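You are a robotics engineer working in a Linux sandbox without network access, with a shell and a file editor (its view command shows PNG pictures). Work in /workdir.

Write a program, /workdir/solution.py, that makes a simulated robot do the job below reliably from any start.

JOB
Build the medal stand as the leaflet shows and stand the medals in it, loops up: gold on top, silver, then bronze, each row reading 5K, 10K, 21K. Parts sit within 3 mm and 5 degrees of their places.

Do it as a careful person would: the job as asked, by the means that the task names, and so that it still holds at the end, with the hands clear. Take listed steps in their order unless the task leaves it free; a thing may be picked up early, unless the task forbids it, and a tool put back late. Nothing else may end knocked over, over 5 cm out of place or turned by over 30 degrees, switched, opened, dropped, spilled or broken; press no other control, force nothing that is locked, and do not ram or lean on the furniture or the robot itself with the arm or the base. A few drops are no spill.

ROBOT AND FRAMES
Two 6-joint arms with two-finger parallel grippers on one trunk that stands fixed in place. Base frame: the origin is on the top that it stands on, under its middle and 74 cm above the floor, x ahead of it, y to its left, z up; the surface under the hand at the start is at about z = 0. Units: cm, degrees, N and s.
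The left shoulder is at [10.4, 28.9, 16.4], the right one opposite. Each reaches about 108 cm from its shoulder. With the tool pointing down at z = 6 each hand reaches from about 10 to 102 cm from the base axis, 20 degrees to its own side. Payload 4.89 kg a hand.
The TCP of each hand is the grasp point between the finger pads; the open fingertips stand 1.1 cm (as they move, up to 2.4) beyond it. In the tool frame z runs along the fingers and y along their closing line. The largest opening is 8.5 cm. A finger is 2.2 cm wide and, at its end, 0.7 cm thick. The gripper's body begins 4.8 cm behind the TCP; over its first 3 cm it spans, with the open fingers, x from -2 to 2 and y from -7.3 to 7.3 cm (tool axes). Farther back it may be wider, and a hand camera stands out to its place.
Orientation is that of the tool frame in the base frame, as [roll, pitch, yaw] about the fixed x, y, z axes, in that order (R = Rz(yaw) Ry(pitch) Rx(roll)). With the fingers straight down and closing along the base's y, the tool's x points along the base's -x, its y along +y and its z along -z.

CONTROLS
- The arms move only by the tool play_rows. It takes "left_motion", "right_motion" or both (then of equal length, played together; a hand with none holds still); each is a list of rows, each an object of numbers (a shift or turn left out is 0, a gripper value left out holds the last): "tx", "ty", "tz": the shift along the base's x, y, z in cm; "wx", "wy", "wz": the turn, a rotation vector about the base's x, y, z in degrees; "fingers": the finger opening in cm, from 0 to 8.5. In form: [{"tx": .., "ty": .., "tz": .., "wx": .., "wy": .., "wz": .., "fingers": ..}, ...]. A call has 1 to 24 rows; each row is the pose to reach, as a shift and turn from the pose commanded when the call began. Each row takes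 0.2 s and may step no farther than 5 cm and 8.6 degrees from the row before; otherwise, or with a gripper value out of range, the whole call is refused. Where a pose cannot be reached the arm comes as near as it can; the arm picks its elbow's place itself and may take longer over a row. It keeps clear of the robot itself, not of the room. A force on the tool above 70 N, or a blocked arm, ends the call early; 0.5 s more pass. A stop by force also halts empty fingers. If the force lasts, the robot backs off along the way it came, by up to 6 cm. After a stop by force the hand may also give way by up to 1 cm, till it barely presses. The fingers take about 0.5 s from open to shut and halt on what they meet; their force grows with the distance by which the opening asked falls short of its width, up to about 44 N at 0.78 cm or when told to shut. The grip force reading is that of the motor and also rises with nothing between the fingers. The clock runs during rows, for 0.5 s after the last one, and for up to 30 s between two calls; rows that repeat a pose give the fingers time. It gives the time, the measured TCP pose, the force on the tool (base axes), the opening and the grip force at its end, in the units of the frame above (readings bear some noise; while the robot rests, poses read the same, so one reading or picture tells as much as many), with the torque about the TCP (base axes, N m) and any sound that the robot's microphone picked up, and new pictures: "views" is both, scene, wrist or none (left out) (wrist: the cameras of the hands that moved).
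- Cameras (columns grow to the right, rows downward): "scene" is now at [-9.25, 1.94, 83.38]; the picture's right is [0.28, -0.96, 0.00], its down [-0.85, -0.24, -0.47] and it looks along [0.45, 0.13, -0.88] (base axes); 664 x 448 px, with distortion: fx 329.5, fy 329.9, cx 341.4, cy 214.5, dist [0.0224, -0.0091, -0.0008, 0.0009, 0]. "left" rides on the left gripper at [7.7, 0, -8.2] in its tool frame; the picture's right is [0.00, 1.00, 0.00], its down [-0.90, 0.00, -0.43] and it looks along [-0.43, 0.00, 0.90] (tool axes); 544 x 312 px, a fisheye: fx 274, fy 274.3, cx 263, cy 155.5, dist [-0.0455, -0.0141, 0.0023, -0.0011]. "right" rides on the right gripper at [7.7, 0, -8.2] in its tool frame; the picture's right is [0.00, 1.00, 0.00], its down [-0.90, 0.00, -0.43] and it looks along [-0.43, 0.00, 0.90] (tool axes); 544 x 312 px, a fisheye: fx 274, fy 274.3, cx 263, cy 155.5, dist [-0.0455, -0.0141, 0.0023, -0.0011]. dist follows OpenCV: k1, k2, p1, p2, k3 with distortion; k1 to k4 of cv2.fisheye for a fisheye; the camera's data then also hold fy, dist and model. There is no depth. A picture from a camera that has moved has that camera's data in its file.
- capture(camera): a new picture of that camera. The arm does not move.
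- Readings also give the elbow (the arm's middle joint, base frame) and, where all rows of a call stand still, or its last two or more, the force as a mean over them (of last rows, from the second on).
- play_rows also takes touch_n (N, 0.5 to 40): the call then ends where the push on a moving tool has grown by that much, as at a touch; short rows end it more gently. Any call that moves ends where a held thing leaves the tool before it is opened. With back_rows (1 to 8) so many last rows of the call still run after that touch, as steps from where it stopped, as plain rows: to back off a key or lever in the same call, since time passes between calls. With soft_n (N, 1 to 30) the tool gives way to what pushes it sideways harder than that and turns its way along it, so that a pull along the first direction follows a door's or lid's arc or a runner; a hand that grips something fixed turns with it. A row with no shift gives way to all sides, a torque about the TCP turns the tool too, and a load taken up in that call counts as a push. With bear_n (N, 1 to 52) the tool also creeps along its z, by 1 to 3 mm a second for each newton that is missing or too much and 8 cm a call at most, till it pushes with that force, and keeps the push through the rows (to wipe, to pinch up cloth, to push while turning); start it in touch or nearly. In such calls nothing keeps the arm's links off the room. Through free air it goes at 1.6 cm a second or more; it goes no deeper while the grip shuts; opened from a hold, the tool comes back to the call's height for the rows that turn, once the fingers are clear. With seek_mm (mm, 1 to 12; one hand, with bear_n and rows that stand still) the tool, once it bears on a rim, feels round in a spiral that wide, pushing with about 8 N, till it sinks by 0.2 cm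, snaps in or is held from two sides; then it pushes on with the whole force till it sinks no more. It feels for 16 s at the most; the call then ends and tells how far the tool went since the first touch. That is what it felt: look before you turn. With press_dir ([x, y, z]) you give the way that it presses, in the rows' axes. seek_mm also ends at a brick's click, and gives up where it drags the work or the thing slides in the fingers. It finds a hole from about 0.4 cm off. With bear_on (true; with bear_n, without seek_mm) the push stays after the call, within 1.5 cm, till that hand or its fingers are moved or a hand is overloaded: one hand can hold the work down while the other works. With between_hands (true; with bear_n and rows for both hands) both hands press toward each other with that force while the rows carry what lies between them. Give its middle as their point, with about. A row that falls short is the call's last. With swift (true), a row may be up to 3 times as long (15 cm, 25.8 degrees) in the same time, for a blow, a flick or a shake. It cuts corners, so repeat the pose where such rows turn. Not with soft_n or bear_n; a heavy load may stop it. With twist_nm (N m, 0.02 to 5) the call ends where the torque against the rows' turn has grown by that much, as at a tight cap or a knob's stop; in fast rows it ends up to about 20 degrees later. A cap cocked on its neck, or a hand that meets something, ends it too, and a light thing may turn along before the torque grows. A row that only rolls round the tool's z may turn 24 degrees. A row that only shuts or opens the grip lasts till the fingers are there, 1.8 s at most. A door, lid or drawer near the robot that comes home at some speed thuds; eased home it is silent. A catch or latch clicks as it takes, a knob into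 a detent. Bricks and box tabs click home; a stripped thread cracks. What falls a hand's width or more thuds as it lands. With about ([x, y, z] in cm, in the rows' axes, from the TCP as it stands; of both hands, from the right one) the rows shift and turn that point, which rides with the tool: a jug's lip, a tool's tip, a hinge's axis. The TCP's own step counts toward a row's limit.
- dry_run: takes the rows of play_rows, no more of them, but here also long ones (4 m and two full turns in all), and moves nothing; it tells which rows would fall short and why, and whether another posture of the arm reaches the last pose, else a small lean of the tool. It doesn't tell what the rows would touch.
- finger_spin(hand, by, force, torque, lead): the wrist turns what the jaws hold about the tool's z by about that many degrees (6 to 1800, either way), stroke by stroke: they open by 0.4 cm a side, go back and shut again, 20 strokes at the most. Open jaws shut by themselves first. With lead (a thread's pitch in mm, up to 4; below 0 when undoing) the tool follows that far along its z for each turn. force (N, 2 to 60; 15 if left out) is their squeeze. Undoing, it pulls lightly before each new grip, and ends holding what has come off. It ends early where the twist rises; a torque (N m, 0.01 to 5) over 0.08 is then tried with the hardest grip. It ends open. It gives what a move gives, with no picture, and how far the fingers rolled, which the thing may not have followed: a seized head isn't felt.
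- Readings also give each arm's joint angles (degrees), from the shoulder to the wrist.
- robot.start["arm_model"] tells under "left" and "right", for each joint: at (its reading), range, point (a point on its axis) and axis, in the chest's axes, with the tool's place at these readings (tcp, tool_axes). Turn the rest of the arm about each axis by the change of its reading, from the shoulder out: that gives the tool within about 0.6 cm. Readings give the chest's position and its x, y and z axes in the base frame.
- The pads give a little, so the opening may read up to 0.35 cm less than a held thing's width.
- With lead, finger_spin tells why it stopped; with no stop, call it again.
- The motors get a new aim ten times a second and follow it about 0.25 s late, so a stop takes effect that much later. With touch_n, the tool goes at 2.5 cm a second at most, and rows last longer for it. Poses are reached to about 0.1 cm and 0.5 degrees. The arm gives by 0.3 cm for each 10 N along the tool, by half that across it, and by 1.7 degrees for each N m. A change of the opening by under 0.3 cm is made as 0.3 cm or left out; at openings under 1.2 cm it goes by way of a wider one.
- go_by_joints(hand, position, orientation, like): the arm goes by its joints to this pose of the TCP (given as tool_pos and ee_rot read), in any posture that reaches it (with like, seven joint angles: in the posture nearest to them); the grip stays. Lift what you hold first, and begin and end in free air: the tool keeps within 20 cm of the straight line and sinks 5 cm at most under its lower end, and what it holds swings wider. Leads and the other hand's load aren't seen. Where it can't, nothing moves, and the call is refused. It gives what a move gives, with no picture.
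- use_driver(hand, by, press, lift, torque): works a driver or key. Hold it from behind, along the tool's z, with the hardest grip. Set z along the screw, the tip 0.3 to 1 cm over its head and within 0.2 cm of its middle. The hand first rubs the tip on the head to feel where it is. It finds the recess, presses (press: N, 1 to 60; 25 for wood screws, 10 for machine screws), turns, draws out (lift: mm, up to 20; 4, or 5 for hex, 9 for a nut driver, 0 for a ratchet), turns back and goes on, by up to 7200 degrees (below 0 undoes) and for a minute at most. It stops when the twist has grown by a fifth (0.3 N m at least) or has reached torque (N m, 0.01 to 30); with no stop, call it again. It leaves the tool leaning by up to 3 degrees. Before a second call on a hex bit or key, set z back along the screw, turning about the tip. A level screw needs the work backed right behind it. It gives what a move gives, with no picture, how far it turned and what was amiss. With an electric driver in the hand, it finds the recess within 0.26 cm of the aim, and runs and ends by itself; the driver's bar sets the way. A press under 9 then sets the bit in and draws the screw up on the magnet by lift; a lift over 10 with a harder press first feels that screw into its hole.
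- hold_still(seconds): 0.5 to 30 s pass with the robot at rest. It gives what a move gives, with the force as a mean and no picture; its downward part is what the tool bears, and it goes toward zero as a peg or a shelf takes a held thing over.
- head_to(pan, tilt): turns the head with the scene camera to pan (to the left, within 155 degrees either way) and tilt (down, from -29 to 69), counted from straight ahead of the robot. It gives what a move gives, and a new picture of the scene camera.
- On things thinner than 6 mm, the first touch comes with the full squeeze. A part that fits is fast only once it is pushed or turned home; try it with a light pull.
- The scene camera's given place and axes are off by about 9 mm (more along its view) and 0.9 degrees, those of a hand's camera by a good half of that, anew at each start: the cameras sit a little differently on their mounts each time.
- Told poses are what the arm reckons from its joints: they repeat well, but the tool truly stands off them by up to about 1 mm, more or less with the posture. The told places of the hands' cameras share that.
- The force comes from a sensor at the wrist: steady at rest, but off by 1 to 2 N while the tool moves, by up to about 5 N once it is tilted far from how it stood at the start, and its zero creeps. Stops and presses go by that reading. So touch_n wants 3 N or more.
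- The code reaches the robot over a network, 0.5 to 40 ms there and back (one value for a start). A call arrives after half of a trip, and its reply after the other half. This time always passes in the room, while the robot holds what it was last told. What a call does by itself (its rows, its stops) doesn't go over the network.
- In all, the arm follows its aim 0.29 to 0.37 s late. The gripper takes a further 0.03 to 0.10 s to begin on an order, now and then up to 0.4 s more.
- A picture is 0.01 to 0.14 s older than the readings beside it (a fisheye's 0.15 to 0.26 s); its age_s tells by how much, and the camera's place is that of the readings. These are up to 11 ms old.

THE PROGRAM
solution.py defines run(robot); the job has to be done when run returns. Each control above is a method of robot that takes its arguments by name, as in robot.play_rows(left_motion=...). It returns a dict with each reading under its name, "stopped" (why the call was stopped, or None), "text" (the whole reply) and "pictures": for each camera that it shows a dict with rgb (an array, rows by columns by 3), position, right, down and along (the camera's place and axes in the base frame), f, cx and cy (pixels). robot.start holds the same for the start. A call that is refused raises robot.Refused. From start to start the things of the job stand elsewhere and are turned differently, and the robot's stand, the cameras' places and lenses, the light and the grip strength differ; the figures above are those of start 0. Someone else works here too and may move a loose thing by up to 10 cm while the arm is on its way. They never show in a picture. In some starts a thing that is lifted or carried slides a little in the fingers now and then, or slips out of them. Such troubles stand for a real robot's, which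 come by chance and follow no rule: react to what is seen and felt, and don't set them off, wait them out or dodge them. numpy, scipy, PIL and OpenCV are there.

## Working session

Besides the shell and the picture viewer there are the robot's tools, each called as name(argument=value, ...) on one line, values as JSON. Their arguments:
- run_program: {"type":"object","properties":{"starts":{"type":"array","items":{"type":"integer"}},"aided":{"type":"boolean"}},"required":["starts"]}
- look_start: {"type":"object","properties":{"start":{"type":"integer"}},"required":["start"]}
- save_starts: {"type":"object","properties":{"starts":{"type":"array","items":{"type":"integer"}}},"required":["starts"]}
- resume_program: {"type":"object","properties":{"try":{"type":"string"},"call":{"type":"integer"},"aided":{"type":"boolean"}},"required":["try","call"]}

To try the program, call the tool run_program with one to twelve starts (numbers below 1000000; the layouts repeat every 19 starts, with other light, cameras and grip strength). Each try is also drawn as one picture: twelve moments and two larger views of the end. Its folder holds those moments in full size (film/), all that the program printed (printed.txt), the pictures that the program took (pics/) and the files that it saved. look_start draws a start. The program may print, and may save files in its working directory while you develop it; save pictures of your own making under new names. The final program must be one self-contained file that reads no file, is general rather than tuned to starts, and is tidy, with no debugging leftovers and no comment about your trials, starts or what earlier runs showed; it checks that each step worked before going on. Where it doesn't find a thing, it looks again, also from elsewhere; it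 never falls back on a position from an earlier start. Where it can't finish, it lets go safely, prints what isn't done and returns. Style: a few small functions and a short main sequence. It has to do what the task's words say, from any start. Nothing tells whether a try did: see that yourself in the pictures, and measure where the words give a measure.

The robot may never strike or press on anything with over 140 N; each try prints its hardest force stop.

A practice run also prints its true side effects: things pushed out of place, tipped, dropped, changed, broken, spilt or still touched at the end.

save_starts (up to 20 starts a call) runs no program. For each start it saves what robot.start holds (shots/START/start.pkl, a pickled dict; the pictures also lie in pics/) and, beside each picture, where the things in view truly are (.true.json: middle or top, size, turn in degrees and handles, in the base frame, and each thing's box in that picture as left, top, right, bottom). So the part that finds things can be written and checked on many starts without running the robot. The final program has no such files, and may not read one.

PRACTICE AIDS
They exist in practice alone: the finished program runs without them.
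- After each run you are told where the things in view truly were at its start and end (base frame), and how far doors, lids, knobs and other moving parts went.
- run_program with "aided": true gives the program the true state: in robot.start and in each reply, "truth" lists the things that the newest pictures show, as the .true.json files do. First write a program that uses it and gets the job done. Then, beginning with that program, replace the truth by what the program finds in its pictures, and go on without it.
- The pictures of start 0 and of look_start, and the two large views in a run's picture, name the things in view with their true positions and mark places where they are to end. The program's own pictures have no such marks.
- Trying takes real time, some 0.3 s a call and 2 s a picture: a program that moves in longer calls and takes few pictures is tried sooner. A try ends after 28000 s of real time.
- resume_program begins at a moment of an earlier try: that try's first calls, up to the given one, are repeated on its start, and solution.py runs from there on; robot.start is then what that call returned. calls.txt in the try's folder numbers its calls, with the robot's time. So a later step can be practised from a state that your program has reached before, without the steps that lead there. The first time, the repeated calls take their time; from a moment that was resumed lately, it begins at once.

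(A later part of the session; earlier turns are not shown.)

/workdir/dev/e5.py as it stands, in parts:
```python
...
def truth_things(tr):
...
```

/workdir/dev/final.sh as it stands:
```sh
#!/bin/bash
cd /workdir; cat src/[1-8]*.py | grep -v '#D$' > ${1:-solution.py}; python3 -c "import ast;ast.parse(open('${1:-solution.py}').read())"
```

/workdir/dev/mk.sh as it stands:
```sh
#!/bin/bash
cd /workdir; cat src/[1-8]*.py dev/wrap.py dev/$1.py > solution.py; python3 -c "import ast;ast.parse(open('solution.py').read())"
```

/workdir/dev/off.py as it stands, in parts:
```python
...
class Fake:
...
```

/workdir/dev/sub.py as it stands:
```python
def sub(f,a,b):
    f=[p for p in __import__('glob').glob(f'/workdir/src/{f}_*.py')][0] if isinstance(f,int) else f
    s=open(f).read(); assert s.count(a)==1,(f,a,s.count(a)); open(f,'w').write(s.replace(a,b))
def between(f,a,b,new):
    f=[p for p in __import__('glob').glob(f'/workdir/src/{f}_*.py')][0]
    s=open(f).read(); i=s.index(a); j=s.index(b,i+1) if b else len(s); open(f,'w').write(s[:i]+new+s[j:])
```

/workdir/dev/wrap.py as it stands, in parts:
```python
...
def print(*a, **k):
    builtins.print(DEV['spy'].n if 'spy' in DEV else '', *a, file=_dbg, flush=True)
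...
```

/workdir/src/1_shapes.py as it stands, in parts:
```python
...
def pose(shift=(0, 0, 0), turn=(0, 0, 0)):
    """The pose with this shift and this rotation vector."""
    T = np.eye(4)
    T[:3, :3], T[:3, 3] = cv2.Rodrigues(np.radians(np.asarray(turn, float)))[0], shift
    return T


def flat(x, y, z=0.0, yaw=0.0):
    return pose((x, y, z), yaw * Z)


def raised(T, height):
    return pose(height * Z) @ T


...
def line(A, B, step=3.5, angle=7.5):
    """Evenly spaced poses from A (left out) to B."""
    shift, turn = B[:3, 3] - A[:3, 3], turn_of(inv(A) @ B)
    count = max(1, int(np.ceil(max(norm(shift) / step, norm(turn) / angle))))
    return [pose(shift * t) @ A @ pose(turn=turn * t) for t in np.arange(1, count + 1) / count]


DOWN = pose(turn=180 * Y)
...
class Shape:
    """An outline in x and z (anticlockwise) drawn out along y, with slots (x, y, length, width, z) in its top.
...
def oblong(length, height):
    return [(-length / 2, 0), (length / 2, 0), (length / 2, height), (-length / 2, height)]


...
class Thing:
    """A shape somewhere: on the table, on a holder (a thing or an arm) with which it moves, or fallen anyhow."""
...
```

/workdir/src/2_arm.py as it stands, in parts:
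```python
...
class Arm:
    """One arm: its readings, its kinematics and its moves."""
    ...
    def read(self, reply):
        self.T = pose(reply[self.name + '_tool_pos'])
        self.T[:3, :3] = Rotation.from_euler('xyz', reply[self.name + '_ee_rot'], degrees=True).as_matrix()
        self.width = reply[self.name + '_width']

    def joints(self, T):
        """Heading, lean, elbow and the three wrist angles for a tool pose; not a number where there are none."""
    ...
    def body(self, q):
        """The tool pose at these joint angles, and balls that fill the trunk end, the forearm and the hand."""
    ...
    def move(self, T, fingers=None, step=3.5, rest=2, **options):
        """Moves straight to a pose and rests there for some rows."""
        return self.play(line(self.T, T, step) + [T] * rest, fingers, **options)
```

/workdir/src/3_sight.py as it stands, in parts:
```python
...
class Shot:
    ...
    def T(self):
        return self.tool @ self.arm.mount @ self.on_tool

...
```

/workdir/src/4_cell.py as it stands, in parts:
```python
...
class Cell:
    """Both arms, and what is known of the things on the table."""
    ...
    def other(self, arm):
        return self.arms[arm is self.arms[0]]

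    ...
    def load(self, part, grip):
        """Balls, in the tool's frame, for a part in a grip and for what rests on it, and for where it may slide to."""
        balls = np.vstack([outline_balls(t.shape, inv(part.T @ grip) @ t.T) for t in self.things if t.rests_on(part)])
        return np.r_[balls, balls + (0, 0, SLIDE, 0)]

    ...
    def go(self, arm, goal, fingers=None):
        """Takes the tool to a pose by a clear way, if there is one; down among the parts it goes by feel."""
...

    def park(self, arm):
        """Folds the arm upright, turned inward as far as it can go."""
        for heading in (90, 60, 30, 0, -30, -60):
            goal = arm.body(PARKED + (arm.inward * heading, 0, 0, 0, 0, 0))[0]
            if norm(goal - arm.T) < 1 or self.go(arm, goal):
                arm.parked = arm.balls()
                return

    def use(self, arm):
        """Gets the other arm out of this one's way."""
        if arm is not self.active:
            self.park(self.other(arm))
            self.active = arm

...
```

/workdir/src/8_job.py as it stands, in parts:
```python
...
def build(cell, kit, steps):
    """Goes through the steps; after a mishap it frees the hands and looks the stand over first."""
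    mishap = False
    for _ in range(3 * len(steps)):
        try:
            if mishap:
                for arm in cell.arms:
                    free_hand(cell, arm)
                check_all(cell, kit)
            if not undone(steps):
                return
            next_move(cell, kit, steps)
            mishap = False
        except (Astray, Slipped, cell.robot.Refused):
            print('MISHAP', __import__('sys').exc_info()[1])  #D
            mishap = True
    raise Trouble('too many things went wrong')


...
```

```bash
cd /workdir && cat > /tmp/e.py <<'E'
exec(open('/workdir/dev/sub.py').read())
sub(8,"""        for arm in cell.arms:
            arm.move(raised(arm.T, max(0, 42 - arm.T[2, 3])), 1.2)
        survey""","""        for arm in cell.arms:
            cell.draw_in(arm)
        survey""")
sub(4,"""    def park(self, arm):""","""    def draw_in(self, arm):
        \"\"\"Lifts the hand above anything that may be on the table, then draws it away from the walls.\"\"\"
        top = raised(arm.T, max(0, 42 - arm.T[2, 3]))
        goal = flat(*np.minimum(self.walls - 17 - top[:2, 3], 0)) @ top
        arm.play(line(arm.T, top) + line(top, goal) + [goal], 1.2)

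    def park(self, arm):""")
E
python3 /tmp/e.py
cat > dev/startsim.py <<'E'
exec(open('/workdir/dev/plan.py').read().split("if __name__")[0])
def play(self,poses,fingers=None,**o):
    self.T=poses[-1]
    if fingers is not None: self.width=fingers
Arm.play=play
S=sorted(int(s) for s in os.listdir('/workdir/shots') if os.path.exists(f'/workdir/shots/{s}/start.pkl'))
rng=np.random.default_rng(int(sys.argv[2]) if len(sys.argv)>2 else 0); jit=float(sys.argv[1])
for st in S:
    start=pickle.load(open(f'/workdir/shots/{st}/start.pkl','rb'))
    tr=json.load(open(glob.glob(f'/workdir/shots/{st%19}/pics/*scene*.true.json')[0])); tr=tr if isinstance(tr,list) else tr['things']
    base=truth_things(tr)[0]
    cell=Cell(Fake(start))
    for a in cell.arms: a.T=pose(rng.uniform(-jit,jit,3)*(1,1,0))@a.T
    p0=[a.T[:3,3].round() for a in cell.arms]
    for a in cell.arms: cell.draw_in(a)
    out=[]
    for arm in cell.arms[::-1]:
        cell.things=[Thing('unseen',Shape(oblong(40,27),150),flat(60,0))]; cell.use(arm); o=cell.other(arm)
        q=o.joints(o.T); out.append(round(q[0]*o.inward) if abs(q[1]+26)<1 else 'NOPARK')
        out.append(''.join('1' if cell.go(arm,flat(x,-arm.inward*y,48)@pose(turn=15*Y)@DOWN,1.2) else '0' for x,y in ((30,55),(30,25),(52,10),(30,-5))))
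        cell.things=[base]; joints=arm.joints(flat(*base.T[:2,3],26)@DOWN)
        out.append(''.join('1' if cell.go(arm,arm.body(np.r_[joints[:5],s])[0]) else '0' for s in (120,0,-120)))
    if out[1:3]+out[4:]!=['1111','111']*2 or 'NOPARK' in out: print(st,st%19,*p0,out,flush=True)
print('done',len(S))
E
OMP_NUM_THREADS=1 timeout 550 python3 dev/startsim.py 0 | tail -50
```

```text
done 99
```

```bash
cd /workdir && (OMP_NUM_THREADS=1 timeout 550 python3 dev/startsim.py 6 1 | tail -30 > /tmp/o1 &  OMP_NUM_THREADS=1 timeout 550 python3 dev/startsim.py 10 2 | tail -30 > /tmp/o2; wait); cat /tmp/o1 /tmp/o2
```

```text
15 15 [ 58. -13.  24.] [  9. -82.  34.] ['NOPARK', '1101', '111', 90, '0000', '000']
done 99
15 15 [ 65. -11.  24.] [  6. -81.  34.] ['NOPARK', '1111', '111', 90, '0000', '000']
2067 15 [ 63. -14.  31.] [ 13. -73.  26.] ['NOPARK', '1111', '111', 90, '0000', '000']
done 99
```

```bash
cd /workdir && cat > /tmp/e.py <<'E'
exec(open('/workdir/dev/sub.py').read())
between(4,"    def draw_in(self, arm):","    def park(self, arm):","")
sub(8,"cell.draw_in(arm)","arm.draw_in()")
s=open('/workdir/src/2_arm.py').read()
s+='''
    def draw_in(self):
        """Lifts the hand above anything that may be on the table, then brings it in front of its shoulder."""
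        top = raised(self.T, max(0, 42 - self.T[2, 3]))
        goal = flat(*(self.foot + 42 * X - top[:3, 3])[:2]) @ top
        self.play(line(self.T, top) + line(top, goal) + [goal], 1.2)
'''
open('/workdir/src/2_arm.py','w').write(s)
E
python3 /tmp/e.py; sed -i 's/cell.draw_in(a)/a.draw_in()/' dev/startsim.py; OMP_NUM_THREADS=1 timeout 550 python3 dev/startsim.py 10 2 | tail -30; cat src/6_fallen.py
```

```text
done 99


# ---------------------------------------------------------------- finding fallen parts

ANYHOW = (1, 1, 1, 10, 10, 10)
SLANTS = [pose(turn=slant * flat(0, 0, 0, bearing)[:3, 0])
          for slant, count in ((0, 1), (35, 4), (50, 6), (60, 8)) for bearing in np.arange(count) * 180 / count]


def print_spots(shape, shot, distances):
    """Poses at which a medal, at one of these distances, would look like something in a shot; and how much."""
    best, which, looks = np.zeros(shot.ink.shape), np.zeros(shot.ink.shape, int), []
    for far, slant in itertools.product(distances, SLANTS):
        scale = shot.lens['f'] / far / 10
        half, mask = int(22 * scale), None
        for R in (slant @ spin for spin in turns(pose(), 24)):
            warp, size = np.c_[scale * R[:2, :2], half - scale * R[:2, :2] @ (22, 22)], (2 * half + 1,) * 2
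            if mask is None:
                mask = cv2.warpAffine(DISC, warp, size)
                mask /= mask.sum()
                spread = cv2.filter2D(shot.ink ** 2, -1, mask) - cv2.filter2D(shot.ink, -1, mask) ** 2 + 0.0004
            page = cv2.warpAffine(PRINTS[shape], warp, size)
            page -= (page * mask).sum()
            match = cv2.filter2D(shot.ink, -1, page * mask) / np.sqrt(spread * (page ** 2 * mask).sum())
            which[match > best], best = len(looks), np.maximum(best, match)
            looks.append((far, R))
    for _ in range(8):
        row, column = map(int, np.unravel_index(best.argmax(), best.shape))
        (far, R), mirror = looks[which[row, column]], np.diag([1, 1, -1, 1])
        ray, face_on = shot.toward((column, row)), pose(turn=90 * X) @ pose(-hub(shape))
        yield best[row, column], [ray @ flat(0, 0, far * stretch) @ slanted @ face_on
                                  for slanted in (R, mirror @ R @ mirror) for stretch in np.linspace(0.75, 1.25, 120)]
        cv2.circle(best, (column, row), 15, 0, -1)


def shows_other(cell, medal, T, shot):
    """Whether what a shot shows at a medal's pose is another medal, the leaflet or the robot."""
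    point = apply(T, [hub(medal.shape)])
    others = [t for t in cell.things if t.shape in PRINTS and not t.fallen]
    leaflet = [box for t in cell.things if t.shape is LEAFLET for box in t.boxes(1.5)]
    return not shot.sees(point, leaflet)[0] or any(
        norm(shot.project(apply(t.T, [hub(t.shape)])) - shot.project(point)) < 8 for t in others)


def medal_guesses(cell, medal, shots, spot):
    """Sets of poses to start from, for a medal that shows in some shots."""
    metal, distances = list(METALS).index(medal.name.split()[0]), np.array([0.74, 0.87, 1.03, 1.22])
    found = [(match - metal_gaps(medal.shape, poses[60], [shot])[metal], np.array(poses)) for shot in shots
             for match, poses in print_spots(medal.shape, shot, distances * norm(shot.T[:3, 3] - spot))
             if not shows_other(cell, medal, poses[0], shot)]
    return [poses for poses, in best_first(found)[:6]]


def medal_match(cell, medal, poses, shots):
    """Puts a medal where its print shows best, starting from some poses; tells how well two shots agree on that."""
    def matches(poses):
        return np.array([np.maximum(print_match(medal.shape, poses, shot), 0) for shot in shots])
    pivot = hub(medal.shape)
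    poses = np.r_[poses, jiggled(np.resize(poses, (720, 4, 4)), pivot, (0.07, 0.07, 0.07, 6, 6, 6))]
    medal.place = climb(lambda poses: (matches(poses) ** 3).sum(0), poses, pivot, (0.15, 0.15, 0.15, 7, 7, 7))[1]
    match = matches(medal.T[None])[:, 0] * [not shows_other(cell, medal, medal.T, shot) for shot in shots]
    is_metal = list(METALS)[metal_gaps(medal.shape, medal.T, [shots[match.argmax()]]).argmin()] in medal.name
    return np.sort(match)[-2:].mean() * (is_metal and medal.middle[2] > -0.3)


def body_points(shape):
    """Points that fill a shape made of boxes."""
    return np.vstack([apply(middle, list(itertools.product(*((np.arange(count) + 0.5) / count * 2 * h - h
                                                             for h, count in zip(half, np.ceil(half * 1.4))))))
                      for middle, half in shape.boxes])


def colour_guesses(cell, part, shots, spot):
    """Poses at which a part would fill the space that shows its colour from all sides."""
    size, corner = (90, 90, 26), spot * (1, 1, 0) - (27, 27, 0.3)
    points, body = np.indices(size).reshape(3, -1).T * GRID + corner, body_points(part.shape) - hub(part.shape)
    alike = np.array([likeness(shot, points, part.shape.colour) for shot in shots])
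    likely = np.flatnonzero((alike > 0.2).sum(0) > 1)
    seen = np.array([shot.sees(points[likely], cell.boxes(part)) for shot in shots])
    votes, count = np.zeros(len(points)), np.maximum(seen.sum(0), 1)
    votes[likely] = (count > 1) * np.exp((seen * np.log(alike[:, likely] + 0.03)).sum(0) / count)

    def filled(poses):
        cells = (apply_each(poses, body) - corner) / GRID
        return map_coordinates(votes.reshape(size), np.moveaxis(cells, 2, 0), order=1).mean(1)
    for _ in range(5 if votes.any() else 0):
        poses = np.tile(np.eye(4), (30000, 1, 1))
        poses[:, :3, :3] = Rotation.from_quat(RANDOM.normal(size=(len(poses), 4))).as_matrix()
        poses[:, :3, 3] = RANDOM.choice(points, len(poses), p=votes ** 3 / (votes ** 3).sum())
        T = climb(filled, poses, 0 * X, (1.2, 0.8, 1.2, 9, 9, 9), 22)[1]
        yield [T @ pose(turn=roll * X) @ pose(-hub(part.shape))
               for roll in ([0] if part.shape is SIDE else range(0, 360, 45))]


def plate_match(cell, plate, poses, shots):
    """Puts the plate where its face and then its title show best, from some poses; tells how well two shots agree."""
    def matches(poses, dots):
        return np.sort([np.maximum(print_match(PLATE, poses, shot, dots), 0) for shot in shots], 0)
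    pivot, spread = hub(PLATE), np.array([0.5, 0.5, 0.5, 12, 5, 5])
    starts = np.r_[poses, jiggled(np.resize(poses, (480, 4, 4)), pivot, spread)]
    T = climb(lambda poses: (matches(poses, PLATE_DOTS) ** 2).sum(0), starts, pivot, spread, 8)[1]
    starts = np.r_[poses, jiggled(np.resize([T, T @ pose(2 * pivot, 180 * Y)], (960, 4, 4)), pivot, spread / 3)]
    plate.place = climb(lambda poses: (matches(poses, TITLE_DOTS) ** 3).sum(0), starts, pivot, spread / 4, 10)[1]
    return matches(plate.T[None], TITLE_DOTS)[-2:].mean() * (plate.middle[2] > -0.2)


def edge_match(cell, part, poses, shots):
    """Puts a part where its edges show best, starting from some poses; tells how well they do."""
    return fit_best(part, poses, shots, cell.things, leeway=ANYHOW, reach=9) * (part.middle[2] > -0.2)


def level(part):
    """Takes a part that is seen to lie almost flat as lying quite flat."""
    for axis, span in ((0, part.shape.length), (2, part.shape.height)):
        along, middle = part.T[:3, axis], pose(part.middle)
        if abs(part.T[2, 1]) > 0.95 and abs(along[2]) * span < 0.35:
            part.place = middle @ pose(turn=np.degrees(along[2]) * np.cross(Z, along)) @ inv(middle) @ part.T


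def part_match(cell, part, poses, shots):
    """Puts a part where it shows best, from some poses; tells how well it does, with a bonus for being in its rack."""
    match = {RAIL: edge_match, SIDE: edge_match, PLATE: plate_match}.get(part.shape, medal_match)
    score = match(cell, part, poses, shots)
    return score + 0.12 * (part.home is not None and norm(apply(part.T - part.home.at(0), hub(part.shape))) < 0.5)


def confirm(cell, part, T, shots):
    """Looks from close by whether a part is at about this pose, and measures it there."""
    part.place = T
    facing, distance = np.degrees(np.arctan2(T[1, 1], T[0, 1])), 10 + part.shape.length / 2
    closer = cell.views(part.middle, distance, distance + 4, facing + np.array([-25, 25, 155, 205]))
    if not closer:
        return False
    matches = [part_match(cell, part, T[None], some) for some in (closer, closer + shots)]
    print(' close', len(closer), np.round(matches, 2), part.middle.round(2), part.T[2, :3].round(2))  #D
    level(part)
    return np.mean(matches) > 0.55


def find_near(cell, part, spot, expected):
    """Looks for a fallen part round a spot on the table, and at some poses where it may well be."""
    guesses, count = (medal_guesses, 24) if part.shape in PRINTS else (colour_guesses, 1)
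    rolls = [pose(hub(part.shape), i * 360 / count * Y) @ pose(-hub(part.shape)) for i in range(count)]
    holder = min((t for t in cell.things if t.shape in (BASE, MEDAL_RACK)), key=lambda t: norm(t.middle - spot))
    part.place = UNSEEN
    shots = cell.views(spot, 20, 23, yaw_of(holder.T) + np.arange(4) * 90) + cell.views(spot, 4, 34, [180])
    if len(shots) < 2:
        return False
    starts = [T @ rolls for T in expected] + list(guesses(cell, part, shots, spot))
    tried = [(part_match(cell, part, poses, shots), part.place) for poses in starts]
    print(' wide', len(shots), [(round(float(m), 2), T[:3, 3].round(1).tolist()) for m, T in tried])  #D
    return any(confirm(cell, part, T, shots) for T, in best_first(result for result in tried if result[0] > 0.4)[:3])
```

```bash
cd /workdir && dev/final.sh old/final_v10.py && dev/mk.sh m1 && cat dev/sm.py && df -h /workdir | tail -1 && du -sh runs
```

```text
"short summary of dbg logs: only what is unusual"
import sys,glob,re,pickle
for run in sorted(sum((glob.glob(f'/workdir/runs/{a}*') for a in sys.argv[1].split(',')),[])):
    out=[]; ways=[]
    for l in open(run+'/dbg.txt'):
        l=l.rstrip(); w=l.split()
        if len(w)<2: continue
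        k=w[1]
        if k=='base' and float(w[-1])>0.85: continue
        if k=='locate' and float(re.search(r'([\d.]+) \[',l)[1])>0.6 and int(w[0])<80: continue
        if k=='medals' and l.endswith('True'): continue
        if k=='look':
            m=re.search(r'([\d.]+) \[(.*)\]',l)
            if float(m[1])>0.35 and max(abs(float(x)) for x in m[2].split())<0.3: continue
        if k=='take' and abs(float(w[2]))<0.15 and float(w[3])>0.3: continue
        if k=='insert' and l.count(':')==1 and abs(float(l.split(':')[1][:-1]))<0.2: continue
        if k=='hook' and w[2]=='True' and abs(float(w[5]))<0.2: continue
        if k=='check' and 'True' in l: continue
        m=re.match(r'(\d+) (.*) (left|right) (\[.*\]) ([\d.]+) (\w+)',l)
        if m:
            ways.append(m[3][0]); last=re.sub(r' +',' ',l)
            if m[6]=='None': out.append(last); last=None
            continue
        if ways and last: out.append(last); last=None
        out.append(re.sub(r' +',' ',l)[:int(sys.argv[2]) if len(sys.argv)>2 else 170])
    try:
        E=pickle.load(open(run+'/log.pkl','rb'))['events']
        for n,name,kw,text in E:
            for l in text.split('\n'):
                if re.search('leant|blocked|out of reach|thud|left the tool|hardest',l) and 'hardest press' not in l and 'stops so far' not in l: out.append(f'! {n} {l[:120]}')
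    except Exception as e: out.append('no log')
    print('==',run.split('/')[-1],''.join(ways)); print('\n'.join(out)) if out else 0
/dev/vda        252G  4.5G   77G   6% /
2.7G	runs
```

run_program(starts=[1019,1020,1021,1022,1023,1024,1025,1026,1027,1028,1029,1008])

```text
start 1019: the program ran to its end; ended at 810 s after 427 calls; force stops 0; side effects: none; picture: runs/028_start1019/film.png
truly, at the start (base frame, cm): medal stand base middle [32.7, 10.3, 1.0], turned -92.0 degrees; stepped side middle [31.5, 35.1, 6.1], turned -96.0 degrees; stepped side middle [31.0, 30.2, 6.1], turned -96.0 degrees; slotted rail middle [33.3, 43.0, 1.4], turned -5.0 degrees; slotted rail middle [28.4, 49.6, 1.4], turned 0.0 degrees; slotted rail middle [20.3, 57.6, 1.4], turned 175.0 degrees; title plate middle [18.5, -22.1, 2.3], turned -79.0 degrees; round bronze medal middle [28.4, -20.2, 3.5], turned -79.0 degrees; six sided bronze medal middle [34.5, -25.5, 3.4], turned -79.0 degrees; square bronze medal middle [22.2, -14.9, 3.3], turned -79.0 degrees; round silver medal middle [32.0, -12.9, 3.5], turned -79.0 degrees; six sided silver medal middle [24.7, -27.4, 3.4], turned -79.0 degrees; square silver medal middle [27.1, -13.9, 3.3], turned -79.0 degrees; round gold medal middle [23.5, -21.2, 3.5], turned -79.0 degrees; six sided gold medal middle [29.6, -26.5, 3.4], turned -79.0 degrees; square gold medal middle [33.3, -19.2, 3.3], turned -79.0 degrees
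truly, at the end (base frame, cm): medal stand base middle [32.9, 10.3, 1.0], turned -92.0 degrees; stepped side middle [34.8, 21.3, 6.1], turned -92.0 degrees; stepped side middle [33.9, -0.7, 6.1], turned -92.0 degrees; slotted rail middle [34.3, 10.3, 8.1], turned 88.0 degrees; slotted rail middle [29.3, 10.5, 5.1], turned -92.0 degrees; slotted rail middle [39.3, 10.1, 11.1], turned -92.0 degrees; title plate middle [24.4, 10.7, 2.7], turned -92.0 degrees; round bronze medal middle [29.6, 16.9, 7.9], turned -92.0 degrees; six sided bronze medal middle [29.3, 10.6, 7.8], turned -92.0 degrees; square bronze medal middle [29.1, 4.0, 7.7], turned -92.0 degrees; round silver medal middle [34.5, 16.7, 10.9], turned -92.0 degrees; six sided silver medal middle [34.3, 10.3, 10.8], turned -92.0 degrees; square silver medal middle [34.0, 3.9, 10.7], turned -92.0 degrees; round gold medal middle [39.6, 16.6, 13.9], turned -92.0 degrees; six sided gold medal middle [39.3, 10.1, 13.8], turned -92.0 degrees; square gold medal middle [39.1, 3.7, 13.7], turned -92.0 degrees

start 1020: the program ran to its end; ended at 810 s after 425 calls; force stops 0; side effects: none; picture: runs/028_start1020/film.png
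truly, at the start (base frame, cm): medal stand base middle [34.5, 12.0, 1.0], turned 6.0 degrees; stepped side middle [34.2, 34.1, 6.1], turned -88.0 degrees; stepped side middle [34.4, 29.1, 6.1], turned -88.0 degrees; slotted rail middle [47.0, 40.9, 1.4], turned -3.0 degrees; slotted rail middle [37.1, 46.3, 1.4], turned 3.0 degrees; slotted rail middle [27.6, 60.6, 1.4], turned -173.0 degrees; title plate middle [30.9, -22.1, 2.3], turned -60.0 degrees; round bronze medal middle [39.6, -17.1, 3.5], turned -60.0 degrees; six sided bronze medal middle [47.1, -20.1, 3.4], turned -60.0 degrees; square bronze medal middle [32.0, -14.1, 3.3], turned -60.0 degrees; round silver medal middle [40.7, -9.0, 3.5], turned -60.0 degrees; six sided silver medal middle [38.5, -25.1, 3.4], turned -60.0 degrees; square silver medal middle [36.4, -11.5, 3.3], turned -60.0 degrees; round gold medal middle [35.3, -19.6, 3.5], turned -60.0 degrees; six sided gold medal middle [42.8, -22.6, 3.4], turned -60.0 degrees; square gold medal middle [43.9, -14.6, 3.3], turned -60.0 degrees
truly, at the end (base frame, cm): medal stand base middle [34.5, 12.0, 1.0], turned 6.0 degrees; stepped side middle [45.3, 14.7, 6.1], turned 6.0 degrees; stepped side middle [23.4, 12.4, 6.1], turned 6.0 degrees; slotted rail middle [33.9, 18.5, 11.1], turned -174.0 degrees; slotted rail middle [34.3, 13.6, 8.1], turned 6.0 degrees; slotted rail middle [34.9, 8.5, 5.1], turned -174.0 degrees; title plate middle [35.4, 3.6, 2.7], turned 6.0 degrees; round bronze medal middle [28.5, 7.9, 7.9], turned 6.0 degrees; six sided bronze medal middle [34.9, 8.5, 7.8], turned 6.0 degrees; square bronze medal middle [41.4, 9.2, 7.7], turned 6.0 degrees; round silver medal middle [28.1, 12.9, 10.9], turned 6.0 degrees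; six sided silver medal middle [34.3, 13.6, 10.8], turned 6.0 degrees; square silver medal middle [40.8, 14.2, 10.7], turned 6.0 degrees; round gold medal middle [27.6, 17.8, 13.9], turned 6.0 degrees; six sided gold medal middle [33.8, 18.5, 13.8], turned 6.0 degrees; square gold medal middle [40.3, 19.2, 13.7], turned 6.0 degrees

start 1021: the program ran to its end; ended at 851 s after 432 calls; force stops 0; side effects: none; picture: runs/028_start1021/film.png
truly, at the start (base frame, cm): medal stand base middle [29.2, 13.9, 1.0], turned -1.0 degrees; stepped side middle [28.6, 36.8, 6.1], turned -89.0 degrees; stepped side middle [28.7, 31.8, 6.1], turned -89.0 degrees; slotted rail middle [36.0, 43.4, 1.4], turned 1.0 degrees; slotted rail middle [33.6, 48.7, 1.4], turned -2.0 degrees; slotted rail middle [34.2, 66.7, 1.4], turned -171.0 degrees; title plate middle [12.5, -14.5, 2.3], turned -108.0 degrees; round bronze medal middle [22.0, -17.6, 3.5], turned -108.0 degrees; six sided bronze medal middle [24.9, -25.2, 3.4], turned -108.0 degrees; square bronze medal middle [19.2, -9.9, 3.3], turned -108.0 degrees; round silver medal middle [28.8, -13.0, 3.5], turned -108.0 degrees; six sided silver medal middle [15.3, -22.1, 3.4], turned -108.0 degrees; square silver medal middle [24.0, -11.5, 3.3], turned -108.0 degrees; round gold medal middle [17.3, -16.0, 3.5], turned -108.0 degrees; six sided gold medal middle [20.1, -23.7, 3.4], turned -108.0 degrees; square gold medal middle [26.8, -19.1, 3.3], turned -108.0 degrees
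truly, at the end (base frame, cm): medal stand base middle [29.2, 14.1, 1.0], turned -1.0 degrees; stepped side middle [40.2, 15.3, 6.1], turned -1.0 degrees; stepped side middle [18.2, 15.7, 6.1], turned -1.0 degrees; slotted rail middle [29.3, 20.5, 11.1], turned -1.0 degrees; slotted rail middle [29.2, 15.5, 8.1], turned -1.0 degrees; slotted rail middle [29.1, 10.5, 5.1], turned 179.0 degrees; title plate middle [29.1, 5.6, 2.7], turned -1.0 degrees; round bronze medal middle [22.8, 10.6, 7.9], turned -1.0 degrees; six sided bronze medal middle [29.2, 10.5, 7.8], turned -1.0 degrees; square bronze medal middle [35.6, 10.4, 7.7], turned -1.0 degrees; round silver medal middle [22.8, 15.6, 10.9], turned -1.0 degrees; six sided silver medal middle [29.3, 15.5, 10.8], turned -1.0 degrees; square silver medal middle [35.6, 15.4, 10.7], turned -1.0 degrees; round gold medal middle [23.0, 20.6, 13.9], turned -1.0 degrees; six sided gold medal middle [29.4, 20.5, 13.8], turned -1.0 degrees; square gold medal middle [35.9, 20.3, 13.7], turned -1.0 degrees

start 1022: the program ran to its end; ended at 843 s after 431 calls; force stops 0; side effects: none; picture: runs/028_start1022/film.png
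truly, at the start (base frame, cm): medal stand base middle [28.9, -5.9, 1.0], turned -83.0 degrees; stepped side middle [29.0, 20.2, 6.1], turned -90.0 degrees; stepped side middle [28.9, 15.2, 6.1], turned -90.0 degrees; slotted rail middle [16.7, 27.1, 1.4], turned 1.0 degrees; slotted rail middle [38.2, 34.9, 1.4], turned -2.0 degrees; slotted rail middle [31.5, 49.4, 1.4], turned -149.0 degrees; title plate middle [18.1, -35.6, 2.3], turned -92.0 degrees; round bronze medal middle [28.1, -35.9, 3.5], turned -92.0 degrees; six sided bronze medal middle [32.9, -42.5, 3.4], turned -92.0 degrees; square bronze medal middle [23.3, -29.4, 3.3], turned -92.0 degrees; round silver medal middle [33.3, -29.7, 3.5], turned -92.0 degrees; six sided silver medal middle [22.9, -42.2, 3.4], turned -92.0 degrees; square silver medal middle [28.3, -29.5, 3.3], turned -92.0 degrees; round gold medal middle [23.1, -35.8, 3.5], turned -92.0 degrees; six sided gold medal middle [27.9, -42.3, 3.4], turned -92.0 degrees; square gold medal middle [33.1, -36.1, 3.3], turned -92.0 degrees
truly, at the end (base frame, cm): medal stand base middle [29.0, -5.9, 1.0], turned -83.0 degrees; stepped side middle [31.8, -16.6, 6.1], turned -83.0 degrees; stepped side middle [29.1, 5.2, 6.1], turned -83.0 degrees; slotted rail middle [35.4, -5.0, 11.1], turned -83.0 degrees; slotted rail middle [25.5, -6.3, 5.1], turned 97.0 degrees; slotted rail middle [30.4, -5.7, 8.1], turned 97.0 degrees; title plate middle [20.6, -6.9, 2.7], turned -83.0 degrees; round bronze medal middle [24.7, 0.1, 7.9], turned -83.0 degrees; six sided bronze medal middle [25.5, -6.2, 7.8], turned -83.0 degrees; square bronze medal middle [26.3, -12.7, 7.7], turned -83.0 degrees; round silver medal middle [29.6, 0.6, 10.9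], turned -83.0 degrees; six sided silver medal middle [30.4, -5.7, 10.8], turned -83.0 degrees; square silver medal middle [31.2, -12.1, 10.7], turned -83.0 degrees; round gold medal middle [34.6, 1.3, 13.9], turned -83.0 degrees; six sided gold medal middle [35.4, -4.9, 13.8], turned -83.0 degrees; square gold medal middle [36.2, -11.3, 13.7], turned -83.0 degrees

start 1023: the program ran to its end; ended at 317 s after 178 calls; force stops 0; side effects: none; picture: runs/028_start1023/film.png
truly, at the start (base frame, cm): medal stand base middle [34.2, -1.3, 1.0], turned 171.0 degrees; stepped side middle [39.0, 22.2, 6.1], turned -85.0 degrees; stepped side middle [39.5, 17.2, 6.1], turned -85.0 degrees; slotted rail middle [31.1, 29.1, 1.4], turned 1.0 degrees; slotted rail middle [36.5, 33.3, 1.4], turned 0.0 degrees; slotted rail middle [41.7, 49.3, 1.4], turned 133.0 degrees; title plate middle [23.9, -28.9, 2.3], turned -118.0 degrees; round bronze medal middle [32.8, -33.6, 3.5], turned -118.0 degrees; six sided bronze medal middle [34.2, -41.6, 3.4], turned -118.0 degrees; square bronze medal middle [31.3, -25.6, 3.3], turned -118.0 degrees; round silver medal middle [40.2, -30.3, 3.5], turned -118.0 degrees; six sided silver medal middle [25.4, -36.9, 3.4], turned -118.0 degrees; square silver medal middle [35.7, -27.9, 3.3], turned -118.0 degrees; round gold medal middle [28.3, -31.3, 3.5], turned -118.0 degrees; six sided gold medal middle [29.8, -39.3, 3.4], turned -118.0 degrees; square gold medal middle [37.2, -35.9, 3.3], turned -118.0 degrees
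truly, at the end (base frame, cm): medal stand base middle [34.2, -1.3, 1.0], turned 171.0 degrees; stepped side middle [39.0, 22.2, 6.1], turned -85.0 degrees; stepped side middle [39.5, 17.2, 6.1], turned -85.0 degrees; slotted rail middle [31.1, 29.1, 1.4], turned 1.0 degrees; slotted rail middle [36.5, 33.3, 1.4], turned 0.0 degrees; slotted rail middle [41.7, 49.3, 1.4], turned 133.0 degrees; title plate middle [23.9, -28.9, 2.3], turned -118.0 degrees; round bronze medal middle [32.8, -33.6, 3.5], turned -118.0 degrees; six sided bronze medal middle [34.2, -41.6, 3.4], turned -118.0 degrees; square bronze medal middle [31.3, -25.6, 3.3], turned -118.0 degrees; round silver medal middle [40.2, -30.3, 3.5], turned -118.0 degrees; six sided silver medal middle [25.4, -36.9, 3.4], turned -118.0 degrees; square silver medal middle [35.7, -27.9, 3.3], turned -118.0 degrees; round gold medal middle [28.3, -31.3, 3.5], turned -118.0 degrees; six sided gold medal middle [29.8, -39.3, 3.4], turned -118.0 degrees; square gold medal middle [37.2, -35.9, 3.3], turned -118.0 degrees

start 1024: the program ran to its end; ended at 1306 s after 638 calls; force stops 0; side effects: none; picture: runs/028_start1024/film.png
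truly, at the start (base frame, cm): medal stand base middle [33.8, -8.8, 1.0], turned 91.0 degrees; stepped side middle [33.5, 15.0, 6.1], turned -90.0 degrees; stepped side middle [33.5, 10.0, 6.1], turned -90.0 degrees; slotted rail middle [56.3, 17.0, 1.4], turned -159.0 degrees; slotted rail middle [45.9, 28.2, 1.4], turned -1.0 degrees; slotted rail middle [29.1, 40.1, 1.4], turned 17.0 degrees; title plate middle [23.7, -43.9, 2.3], turned -74.0 degrees; round bronze medal middle [33.4, -41.2, 3.5], turned -74.0 degrees; six sided bronze medal middle [39.9, -45.9, 3.4], turned -74.0 degrees; square bronze medal middle [26.8, -36.4, 3.3], turned -74.0 degrees; round silver medal middle [36.4, -33.6, 3.5], turned -74.0 degrees; six sided silver medal middle [30.3, -48.7, 3.4], turned -74.0 degrees; square silver medal middle [31.6, -35.0, 3.3], turned -74.0 degrees; round gold medal middle [28.5, -42.5, 3.5], turned -74.0 degrees; six sided gold medal middle [35.1, -47.3, 3.4], turned -74.0 degrees; square gold medal middle [38.2, -39.8, 3.3], turned -74.0 degrees
truly, at the end (base frame, cm): medal stand base middle [33.7, -8.8, 1.0], turned 91.0 degrees; stepped side middle [32.4, -19.8, 6.1], turned 91.0 degrees; stepped side middle [31.9, 2.2, 6.1], turned 91.0 degrees; slotted rail middle [37.2, -8.7, 5.1], turned -89.0 degrees; slotted rail middle [32.2, -8.8, 8.1], turned -89.0 degrees; slotted rail middle [27.2, -8.9, 11.1], turned 91.0 degrees; title plate middle [42.2, -8.7, 2.7], turned -88.0 degrees; round bronze medal middle [37.3, -15.1, 7.9], turned -89.0 degrees; six sided bronze medal middle [37.2, -8.6, 7.8], turned 91.0 degrees; square bronze medal middle [37.1, -2.2, 7.7], turned 91.0 degrees; round silver medal middle [32.4, -15.1, 10.9],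 turned 91.0 degrees; six sided silver medal middle [32.2, -9.0, 10.8], turned 91.0 degrees; square silver medal middle [32.0, -2.2, 10.7], turned 91.0 degrees; round gold medal middle [27.4, -15.5, 13.9], turned 91.0 degrees; six sided gold medal middle [27.2, -8.8, 13.8], turned 91.0 degrees; square gold medal middle [27.0, -2.5, 13.7], turned 91.0 degrees

start 1025: the program ran to its end; ended at 1149 s after 560 calls; force stops 0; side effects: none; picture: runs/028_start1025/film.png
truly, at the start (base frame, cm): medal stand base middle [34.9, -2.7, 1.0], turned 100.0 degrees; stepped side middle [23.9, 27.3, 6.1], turned -112.0 degrees; stepped side middle [22.0, 22.6, 6.1], turned -112.0 degrees; slotted rail middle [30.9, 56.1, 1.4], turned -4.0 degrees; slotted rail middle [51.2, 35.4, 1.4], turned -20.0 degrees; slotted rail middle [37.7, 47.3, 1.4], turned 1.0 degrees; title plate middle [17.6, -31.4, 2.3], turned -96.0 degrees; round bronze medal middle [27.5, -32.4, 3.5], turned -96.0 degrees; six sided bronze medal middle [31.9, -39.2, 3.4], turned -96.0 degrees; square bronze medal middle [23.2, -25.5, 3.3], turned -96.0 degrees; round silver medal middle [33.2, -26.5, 3.5], turned -96.0 degrees; six sided silver medal middle [21.9, -38.2, 3.4], turned -96.0 degrees; square silver medal middle [28.2, -26.0, 3.3], turned -96.0 degrees; round gold medal middle [22.6, -31.9, 3.5], turned -96.0 degrees; six sided gold medal middle [26.9, -38.7, 3.4], turned -96.0 degrees; square gold medal middle [32.5, -32.9, 3.3], turned -96.0 degrees
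truly, at the end (base frame, cm): medal stand base middle [34.6, -2.7, 1.0], turned 100.0 degrees; stepped side middle [35.0, -13.8, 6.1], turned 100.0 degrees; stepped side middle [31.1, 7.8, 6.1], turned 100.0 degrees; slotted rail middle [28.1, -4.0, 11.1], turned -80.0 degrees; slotted rail middle [38.0, -2.1, 5.1], turned -80.0 degrees; slotted rail middle [33.1, -3.0, 8.1], turned -80.0 degrees; title plate middle [43.0, -1.3, 2.7], turned 100.0 degrees; round bronze medal middle [39.1, -8.5, 7.9], turned 100.0 degrees; six sided bronze medal middle [38.0, -2.2, 7.8], turned 100.0 degrees; square bronze medal middle [36.9, 4.2, 7.7], turned 100.0 degrees; round silver medal middle [34.2, -9.3, 10.9], turned 101.0 degrees; six sided silver medal middle [33.1, -3.0, 10.8], turned 100.0 degrees; square silver medal middle [31.9, 3.3, 10.7], turned 100.0 degrees; round gold medal middle [29.3, -10.1, 13.9], turned 100.0 degrees; six sided gold medal middle [28.2, -3.8, 13.8], turned 100.0 degrees; square gold medal middle [27.0, 2.3, 13.7], turned 100.0 degrees

start 1026: the program ran to its end; ended at 801 s after 412 calls; force stops 0; side effects: none; picture: runs/028_start1026/film.png
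truly, at the start (base frame, cm): medal stand base middle [25.0, 13.2, 1.0], turned 6.0 degrees; stepped side middle [26.4, 34.8, 6.1], turned -86.0 degrees; stepped side middle [26.7, 29.8, 6.1], turned -86.0 degrees; slotted rail middle [32.0, 43.5, 1.4], turned -2.0 degrees; slotted rail middle [31.5, 48.3, 1.4], turned 0.0 degrees; slotted rail middle [32.2, 58.3, 1.4], turned -6.0 degrees; title plate middle [12.2, -11.5, 2.3], turned -99.0 degrees; round bronze medal middle [22.1, -13.1, 3.5], turned -99.0 degrees; six sided bronze medal middle [26.0, -20.2, 3.4], turned -99.0 degrees; square bronze medal middle [18.1, -6.0, 3.3], turned -99.0 degrees; round silver medal middle [28.0, -7.5, 3.5], turned -99.0 degrees; six sided silver medal middle [16.1, -18.6, 3.4], turned -99.0 degrees; square silver medal middle [23.1, -6.8, 3.3], turned -99.0 degrees; round gold medal middle [17.1, -12.3, 3.5], turned -99.0 degrees; six sided gold medal middle [21.1, -19.4, 3.4], turned -99.0 degrees; square gold medal middle [27.0, -13.9, 3.3], turned -99.0 degrees
truly, at the end (base frame, cm): medal stand base middle [25.0, 13.3, 1.0], turned 6.0 degrees; stepped side middle [35.7, 15.8, 6.1], turned 5.0 degrees; stepped side middle [13.8, 13.7, 6.1], turned 5.0 degrees; slotted rail middle [24.3, 19.7, 11.1], turned 5.0 degrees; slotted rail middle [24.8, 14.8, 8.1], turned 5.0 degrees; slotted rail middle [25.2, 9.8, 5.1], turned -175.0 degrees; title plate middle [25.7, 4.8, 2.7], turned 6.0 degrees; round bronze medal middle [18.8, 9.2, 7.9], turned 5.0 degrees; six sided bronze medal middle [25.3, 9.7, 7.8], turned 5.0 degrees; square bronze medal middle [31.6, 10.4, 7.7], turned 5.0 degrees; round silver medal middle [18.5, 14.2, 10.9], turned 6.0 degrees; six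 sided silver medal middle [24.7, 14.8, 10.8], turned 5.0 degrees; square silver medal middle [31.2, 15.4, 10.7], turned 5.0 degrees; round gold medal middle [18.0, 19.2, 13.9], turned 6.0 degrees; six sided gold medal middle [24.3, 19.8, 13.8], turned 5.0 degrees; square gold medal middle [30.7, 20.3, 13.7], turned 5.0 degrees

start 1027: the program ran to its end; ended at 1017 s after 489 calls; force stops 0; side effects: none; picture: runs/028_start1027/film.png
truly, at the start (base frame, cm): medal stand base middle [15.3, 17.2, 1.0], turned 0.0 degrees; stepped side middle [24.1, 38.3, 6.1], turned -83.0 degrees; stepped side middle [24.8, 33.4, 6.1], turned -83.0 degrees; slotted rail middle [33.0, 72.4, 1.4], turned -167.0 degrees; slotted rail middle [29.3, 51.3, 1.4], turned 178.0 degrees; slotted rail middle [20.5, 63.1, 1.4], turned 0.0 degrees; title plate middle [9.6, -10.7, 2.3], turned -93.0 degrees; round bronze medal middle [19.6, -11.1, 3.5], turned -93.0 degrees; six sided bronze medal middle [24.3, -17.8, 3.4], turned -93.0 degrees; square bronze medal middle [14.9, -4.5, 3.3], turned -93.0 degrees; round silver medal middle [24.9, -5.0, 3.5], turned -93.0 degrees; six sided silver medal middle [14.3, -17.3, 3.4], turned -93.0 degrees; square silver medal middle [19.9, -4.7, 3.3], turned -93.0 degrees; round gold medal middle [14.6, -10.9, 3.5], turned -93.0 degrees; six sided gold medal middle [19.3, -17.5, 3.4], turned -93.0 degrees; square gold medal middle [24.6, -11.4, 3.3], turned -93.0 degrees
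truly, at the end (base frame, cm): medal stand base middle [15.3, 17.2, 1.0], turned 0.0 degrees; stepped side middle [26.3, 18.6, 6.1], turned 0.0 degrees; stepped side middle [4.3, 18.8, 6.1], turned -1.0 degrees; slotted rail middle [15.2, 13.7, 5.1], turned 0.0 degrees; slotted rail middle [15.3, 18.7, 8.1], turned 0.0 degrees; slotted rail middle [15.3, 23.7, 11.1], turned 0.0 degrees; title plate middle [15.2, 8.7, 2.7], turned 0.0 degrees; round bronze medal middle [8.9, 13.7, 7.9], turned 0.0 degrees; six sided bronze medal middle [15.2, 13.6, 7.8], turned -1.0 degrees; square bronze medal middle [21.6, 13.6, 7.7], turned 0.0 degrees; round silver medal middle [8.9, 18.7, 10.9], turned 0.0 degrees; six sided silver medal middle [15.3, 18.7, 10.8], turned -1.0 degrees; square silver medal middle [21.7, 18.6, 10.7], turned 0.0 degrees; round gold medal middle [9.0, 23.7, 13.9], turned -1.0 degrees; six sided gold medal middle [15.3, 23.6, 13.8], turned 0.0 degrees; square gold medal middle [21.7, 23.6, 13.7], turned 0.0 degrees

start 1028: the program ran to its end; ended at 828 s after 441 calls; force stops 0; side effects: none; picture: runs/028_start1028/film.png
truly, at the start (base frame, cm): medal stand base middle [25.8, 10.5, 1.0], turned -85.0 degrees; stepped side middle [31.0, 35.8, 6.1], turned -91.0 degrees; stepped side middle [30.9, 30.8, 6.1], turned -91.0 degrees; slotted rail middle [33.7, 41.4, 1.4], turned 0.0 degrees; slotted rail middle [44.0, 47.8, 1.4], turned 8.0 degrees; slotted rail middle [28.5, 60.3, 1.4], turned -168.0 degrees; title plate middle [28.0, -19.5, 2.3], turned -93.0 degrees; round bronze medal middle [38.0, -20.0, 3.5], turned -93.0 degrees; six sided bronze medal middle [42.7, -26.6, 3.4], turned -93.0 degrees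; square bronze medal middle [33.3, -13.3, 3.3], turned -93.0 degrees; round silver medal middle [43.3, -13.8, 3.5], turned -93.0 degrees; six sided silver medal middle [32.7, -26.1, 3.4], turned -93.0 degrees; square silver medal middle [38.3, -13.6, 3.3], turned -93.0 degrees; round gold medal middle [33.0, -19.7, 3.5], turned -93.0 degrees; six sided gold medal middle [37.7, -26.4, 3.4], turned -93.0 degrees; square gold medal middle [43.0, -20.2, 3.3], turned -93.0 degrees
truly, at the end (base frame, cm): medal stand base middle [25.9, 10.5, 1.0], turned -86.0 degrees; stepped side middle [28.2, -0.4, 6.1], turned -86.0 degrees; stepped side middle [26.5, 21.6, 6.1], turned -86.0 degrees; slotted rail middle [32.3, 11.0, 11.1], turned -86.0 degrees; slotted rail middle [27.3, 10.6, 8.1], turned -86.0 degrees; slotted rail middle [22.3, 10.2, 5.1], turned 94.0 degrees; title plate middle [17.4, 9.8, 2.7], turned -85.0 degrees; round bronze medal middle [21.8, 16.5, 7.9], turned -86.0 degrees; six sided bronze medal middle [22.3, 10.3, 7.8], turned -86.0 degrees; square bronze medal middle [22.8, 3.8, 7.7], turned -86.0 degrees; round silver medal middle [26.8, 17.0, 10.9], turned -86.0 degrees; six sided silver medal middle [27.3, 10.5, 10.8], turned -85.0 degrees; square silver medal middle [27.8, 4.1, 10.7], turned -86.0 degrees; round gold medal middle [31.9, 17.4, 13.9], turned -86.0 degrees; six sided gold medal middle [32.3, 11.0, 13.8], turned -86.0 degrees; square gold medal middle [32.8, 4.6, 13.7], turned -86.0 degrees

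start 1029: the program ran to its end; ended at 935 s after 449 calls; force stops 0; side effects: none; picture: runs/028_start1029/film.png
truly, at the start (base frame, cm): medal stand base middle [30.6, -7.0, 1.0], turned -179.0 degrees; stepped side middle [28.1, 17.0, 6.1], turned -88.0 degrees; stepped side middle [28.3, 12.0, 6.1], turned -88.0 degrees; slotted rail middle [44.4, 44.3, 1.4], turned -153.0 degrees; slotted rail middle [50.1, 33.8, 1.4], turned 2.0 degrees; slotted rail middle [44.6, 26.5, 1.4], turned 4.0 degrees; title plate middle [21.8, -43.4, 2.3], turned -81.0 degrees; round bronze medal middle [31.7, -41.9, 3.5], turned -81.0 degrees; six sided bronze medal middle [37.6, -47.5, 3.4], turned -81.0 degrees; square bronze medal middle [25.8, -36.3, 3.3], turned -81.0 degrees; round silver medal middle [35.7, -34.8, 3.5], turned -81.0 degrees; six sided silver medal middle [27.7, -49.0, 3.4], turned -81.0 degrees; square silver medal middle [30.8, -35.6, 3.3], turned -81.0 degrees; round gold medal middle [26.8, -42.7, 3.5], turned -81.0 degrees; six sided gold medal middle [32.7, -48.3, 3.4], turned -81.0 degrees; square gold medal middle [36.7, -41.2, 3.3], turned -81.0 degrees
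truly, at the end (base frame, cm): medal stand base middle [30.6, -7.2, 1.0], turned -179.0 degrees; stepped side middle [41.7, -8.6, 6.1], turned -179.0 degrees; stepped side middle [19.7, -8.8, 6.1], turned -179.0 degrees; slotted rail middle [30.6, -3.7, 5.1], turned 0.0 degrees; slotted rail middle [30.7, -8.7, 8.1], turned -180.0 degrees; slotted rail middle [30.7, -13.7, 11.1], turned -179.0 degrees; title plate middle [30.6, 1.3, 2.7], turned -180.0 degrees; round bronze medal middle [37.0, -3.6, 7.9], turned -179.0 degrees; six sided bronze medal middle [30.5, -3.6, 7.8], turned -180.0 degrees; square bronze medal middle [24.2, -3.7, 7.7], turned -180.0 degrees; round silver medal middle [37.1, -8.7, 10.9], turned -180.0 degrees; six sided silver medal middle [30.7, -8.6, 10.8], turned -180.0 degrees; square silver medal middle [24.2, -8.8, 10.7], turned -180.0 degrees; round gold medal middle [37.2, -13.7, 13.9], turned -179.0 degrees; six sided gold medal middle [30.7, -13.7, 13.8], turned -179.0 degrees; square gold medal middle [24.3, -13.8, 13.7], turned -180.0 degrees

start 1008: the program ran to its end; ended at 1066 s after 525 calls; force stops 0; side effects: none; picture: runs/028_start1008/film.png
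truly, at the start (base frame, cm): medal stand base middle [15.3, 17.2, 1.0], turned 0.0 degrees; stepped side middle [24.1, 38.3, 6.1], turned -83.0 degrees; stepped side middle [24.8, 33.4, 6.1], turned -83.0 degrees; slotted rail middle [33.0, 72.4, 1.4], turned -167.0 degrees; slotted rail middle [29.3, 51.3, 1.4], turned 178.0 degrees; slotted rail middle [20.5, 63.1, 1.4], turned 0.0 degrees; title plate middle [9.6, -10.7, 2.3], turned -93.0 degrees; round bronze medal middle [19.6, -11.1, 3.5], turned -93.0 degrees; six sided bronze medal middle [24.3, -17.8, 3.4], turned -93.0 degrees; square bronze medal middle [14.9, -4.5, 3.3], turned -93.0 degrees; round silver medal middle [24.9, -5.0, 3.5], turned -93.0 degrees; six sided silver medal middle [14.3, -17.3, 3.4], turned -93.0 degrees; square silver medal middle [19.9, -4.7, 3.3], turned -93.0 degrees; round gold medal middle [14.6, -10.9, 3.5], turned -93.0 degrees; six sided gold medal middle [19.3, -17.5, 3.4], turned -93.0 degrees; square gold medal middle [24.6, -11.4, 3.3], turned -93.0 degrees
truly, at the end (base frame, cm): medal stand base middle [15.2, 17.3, 1.0], turned 0.0 degrees; stepped side middle [26.3, 18.7, 6.1], turned -1.0 degrees; stepped side middle [4.2, 18.9, 6.1], turned 0.0 degrees; slotted rail middle [15.2, 13.8, 5.1], turned -1.0 degrees; slotted rail middle [15.2, 18.8, 8.1], turned -1.0 degrees; slotted rail middle [15.3, 23.8, 11.1], turned -1.0 degrees; title plate middle [15.2, 8.8, 2.7], turned -1.0 degrees; round bronze medal middle [8.8, 13.9, 7.9], turned -1.0 degrees; six sided bronze medal middle [15.1, 13.8, 7.8], turned -1.0 degrees; square bronze medal middle [21.6, 13.8, 7.7], turned -1.0 degrees; round silver medal middle [8.9, 18.9, 10.9], turned -1.0 degrees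; six sided silver medal middle [15.3, 18.8, 10.8], turned -1.0 degrees; square silver medal middle [21.7, 18.8, 10.7], turned -1.0 degrees; round gold medal middle [9.0, 23.9, 13.9], turned -1.0 degrees; six sided gold medal middle [15.3, 23.9, 13.8], turned -1.0 degrees; square gold medal middle [21.7, 23.8, 13.7], turned -1.0 degrees
```

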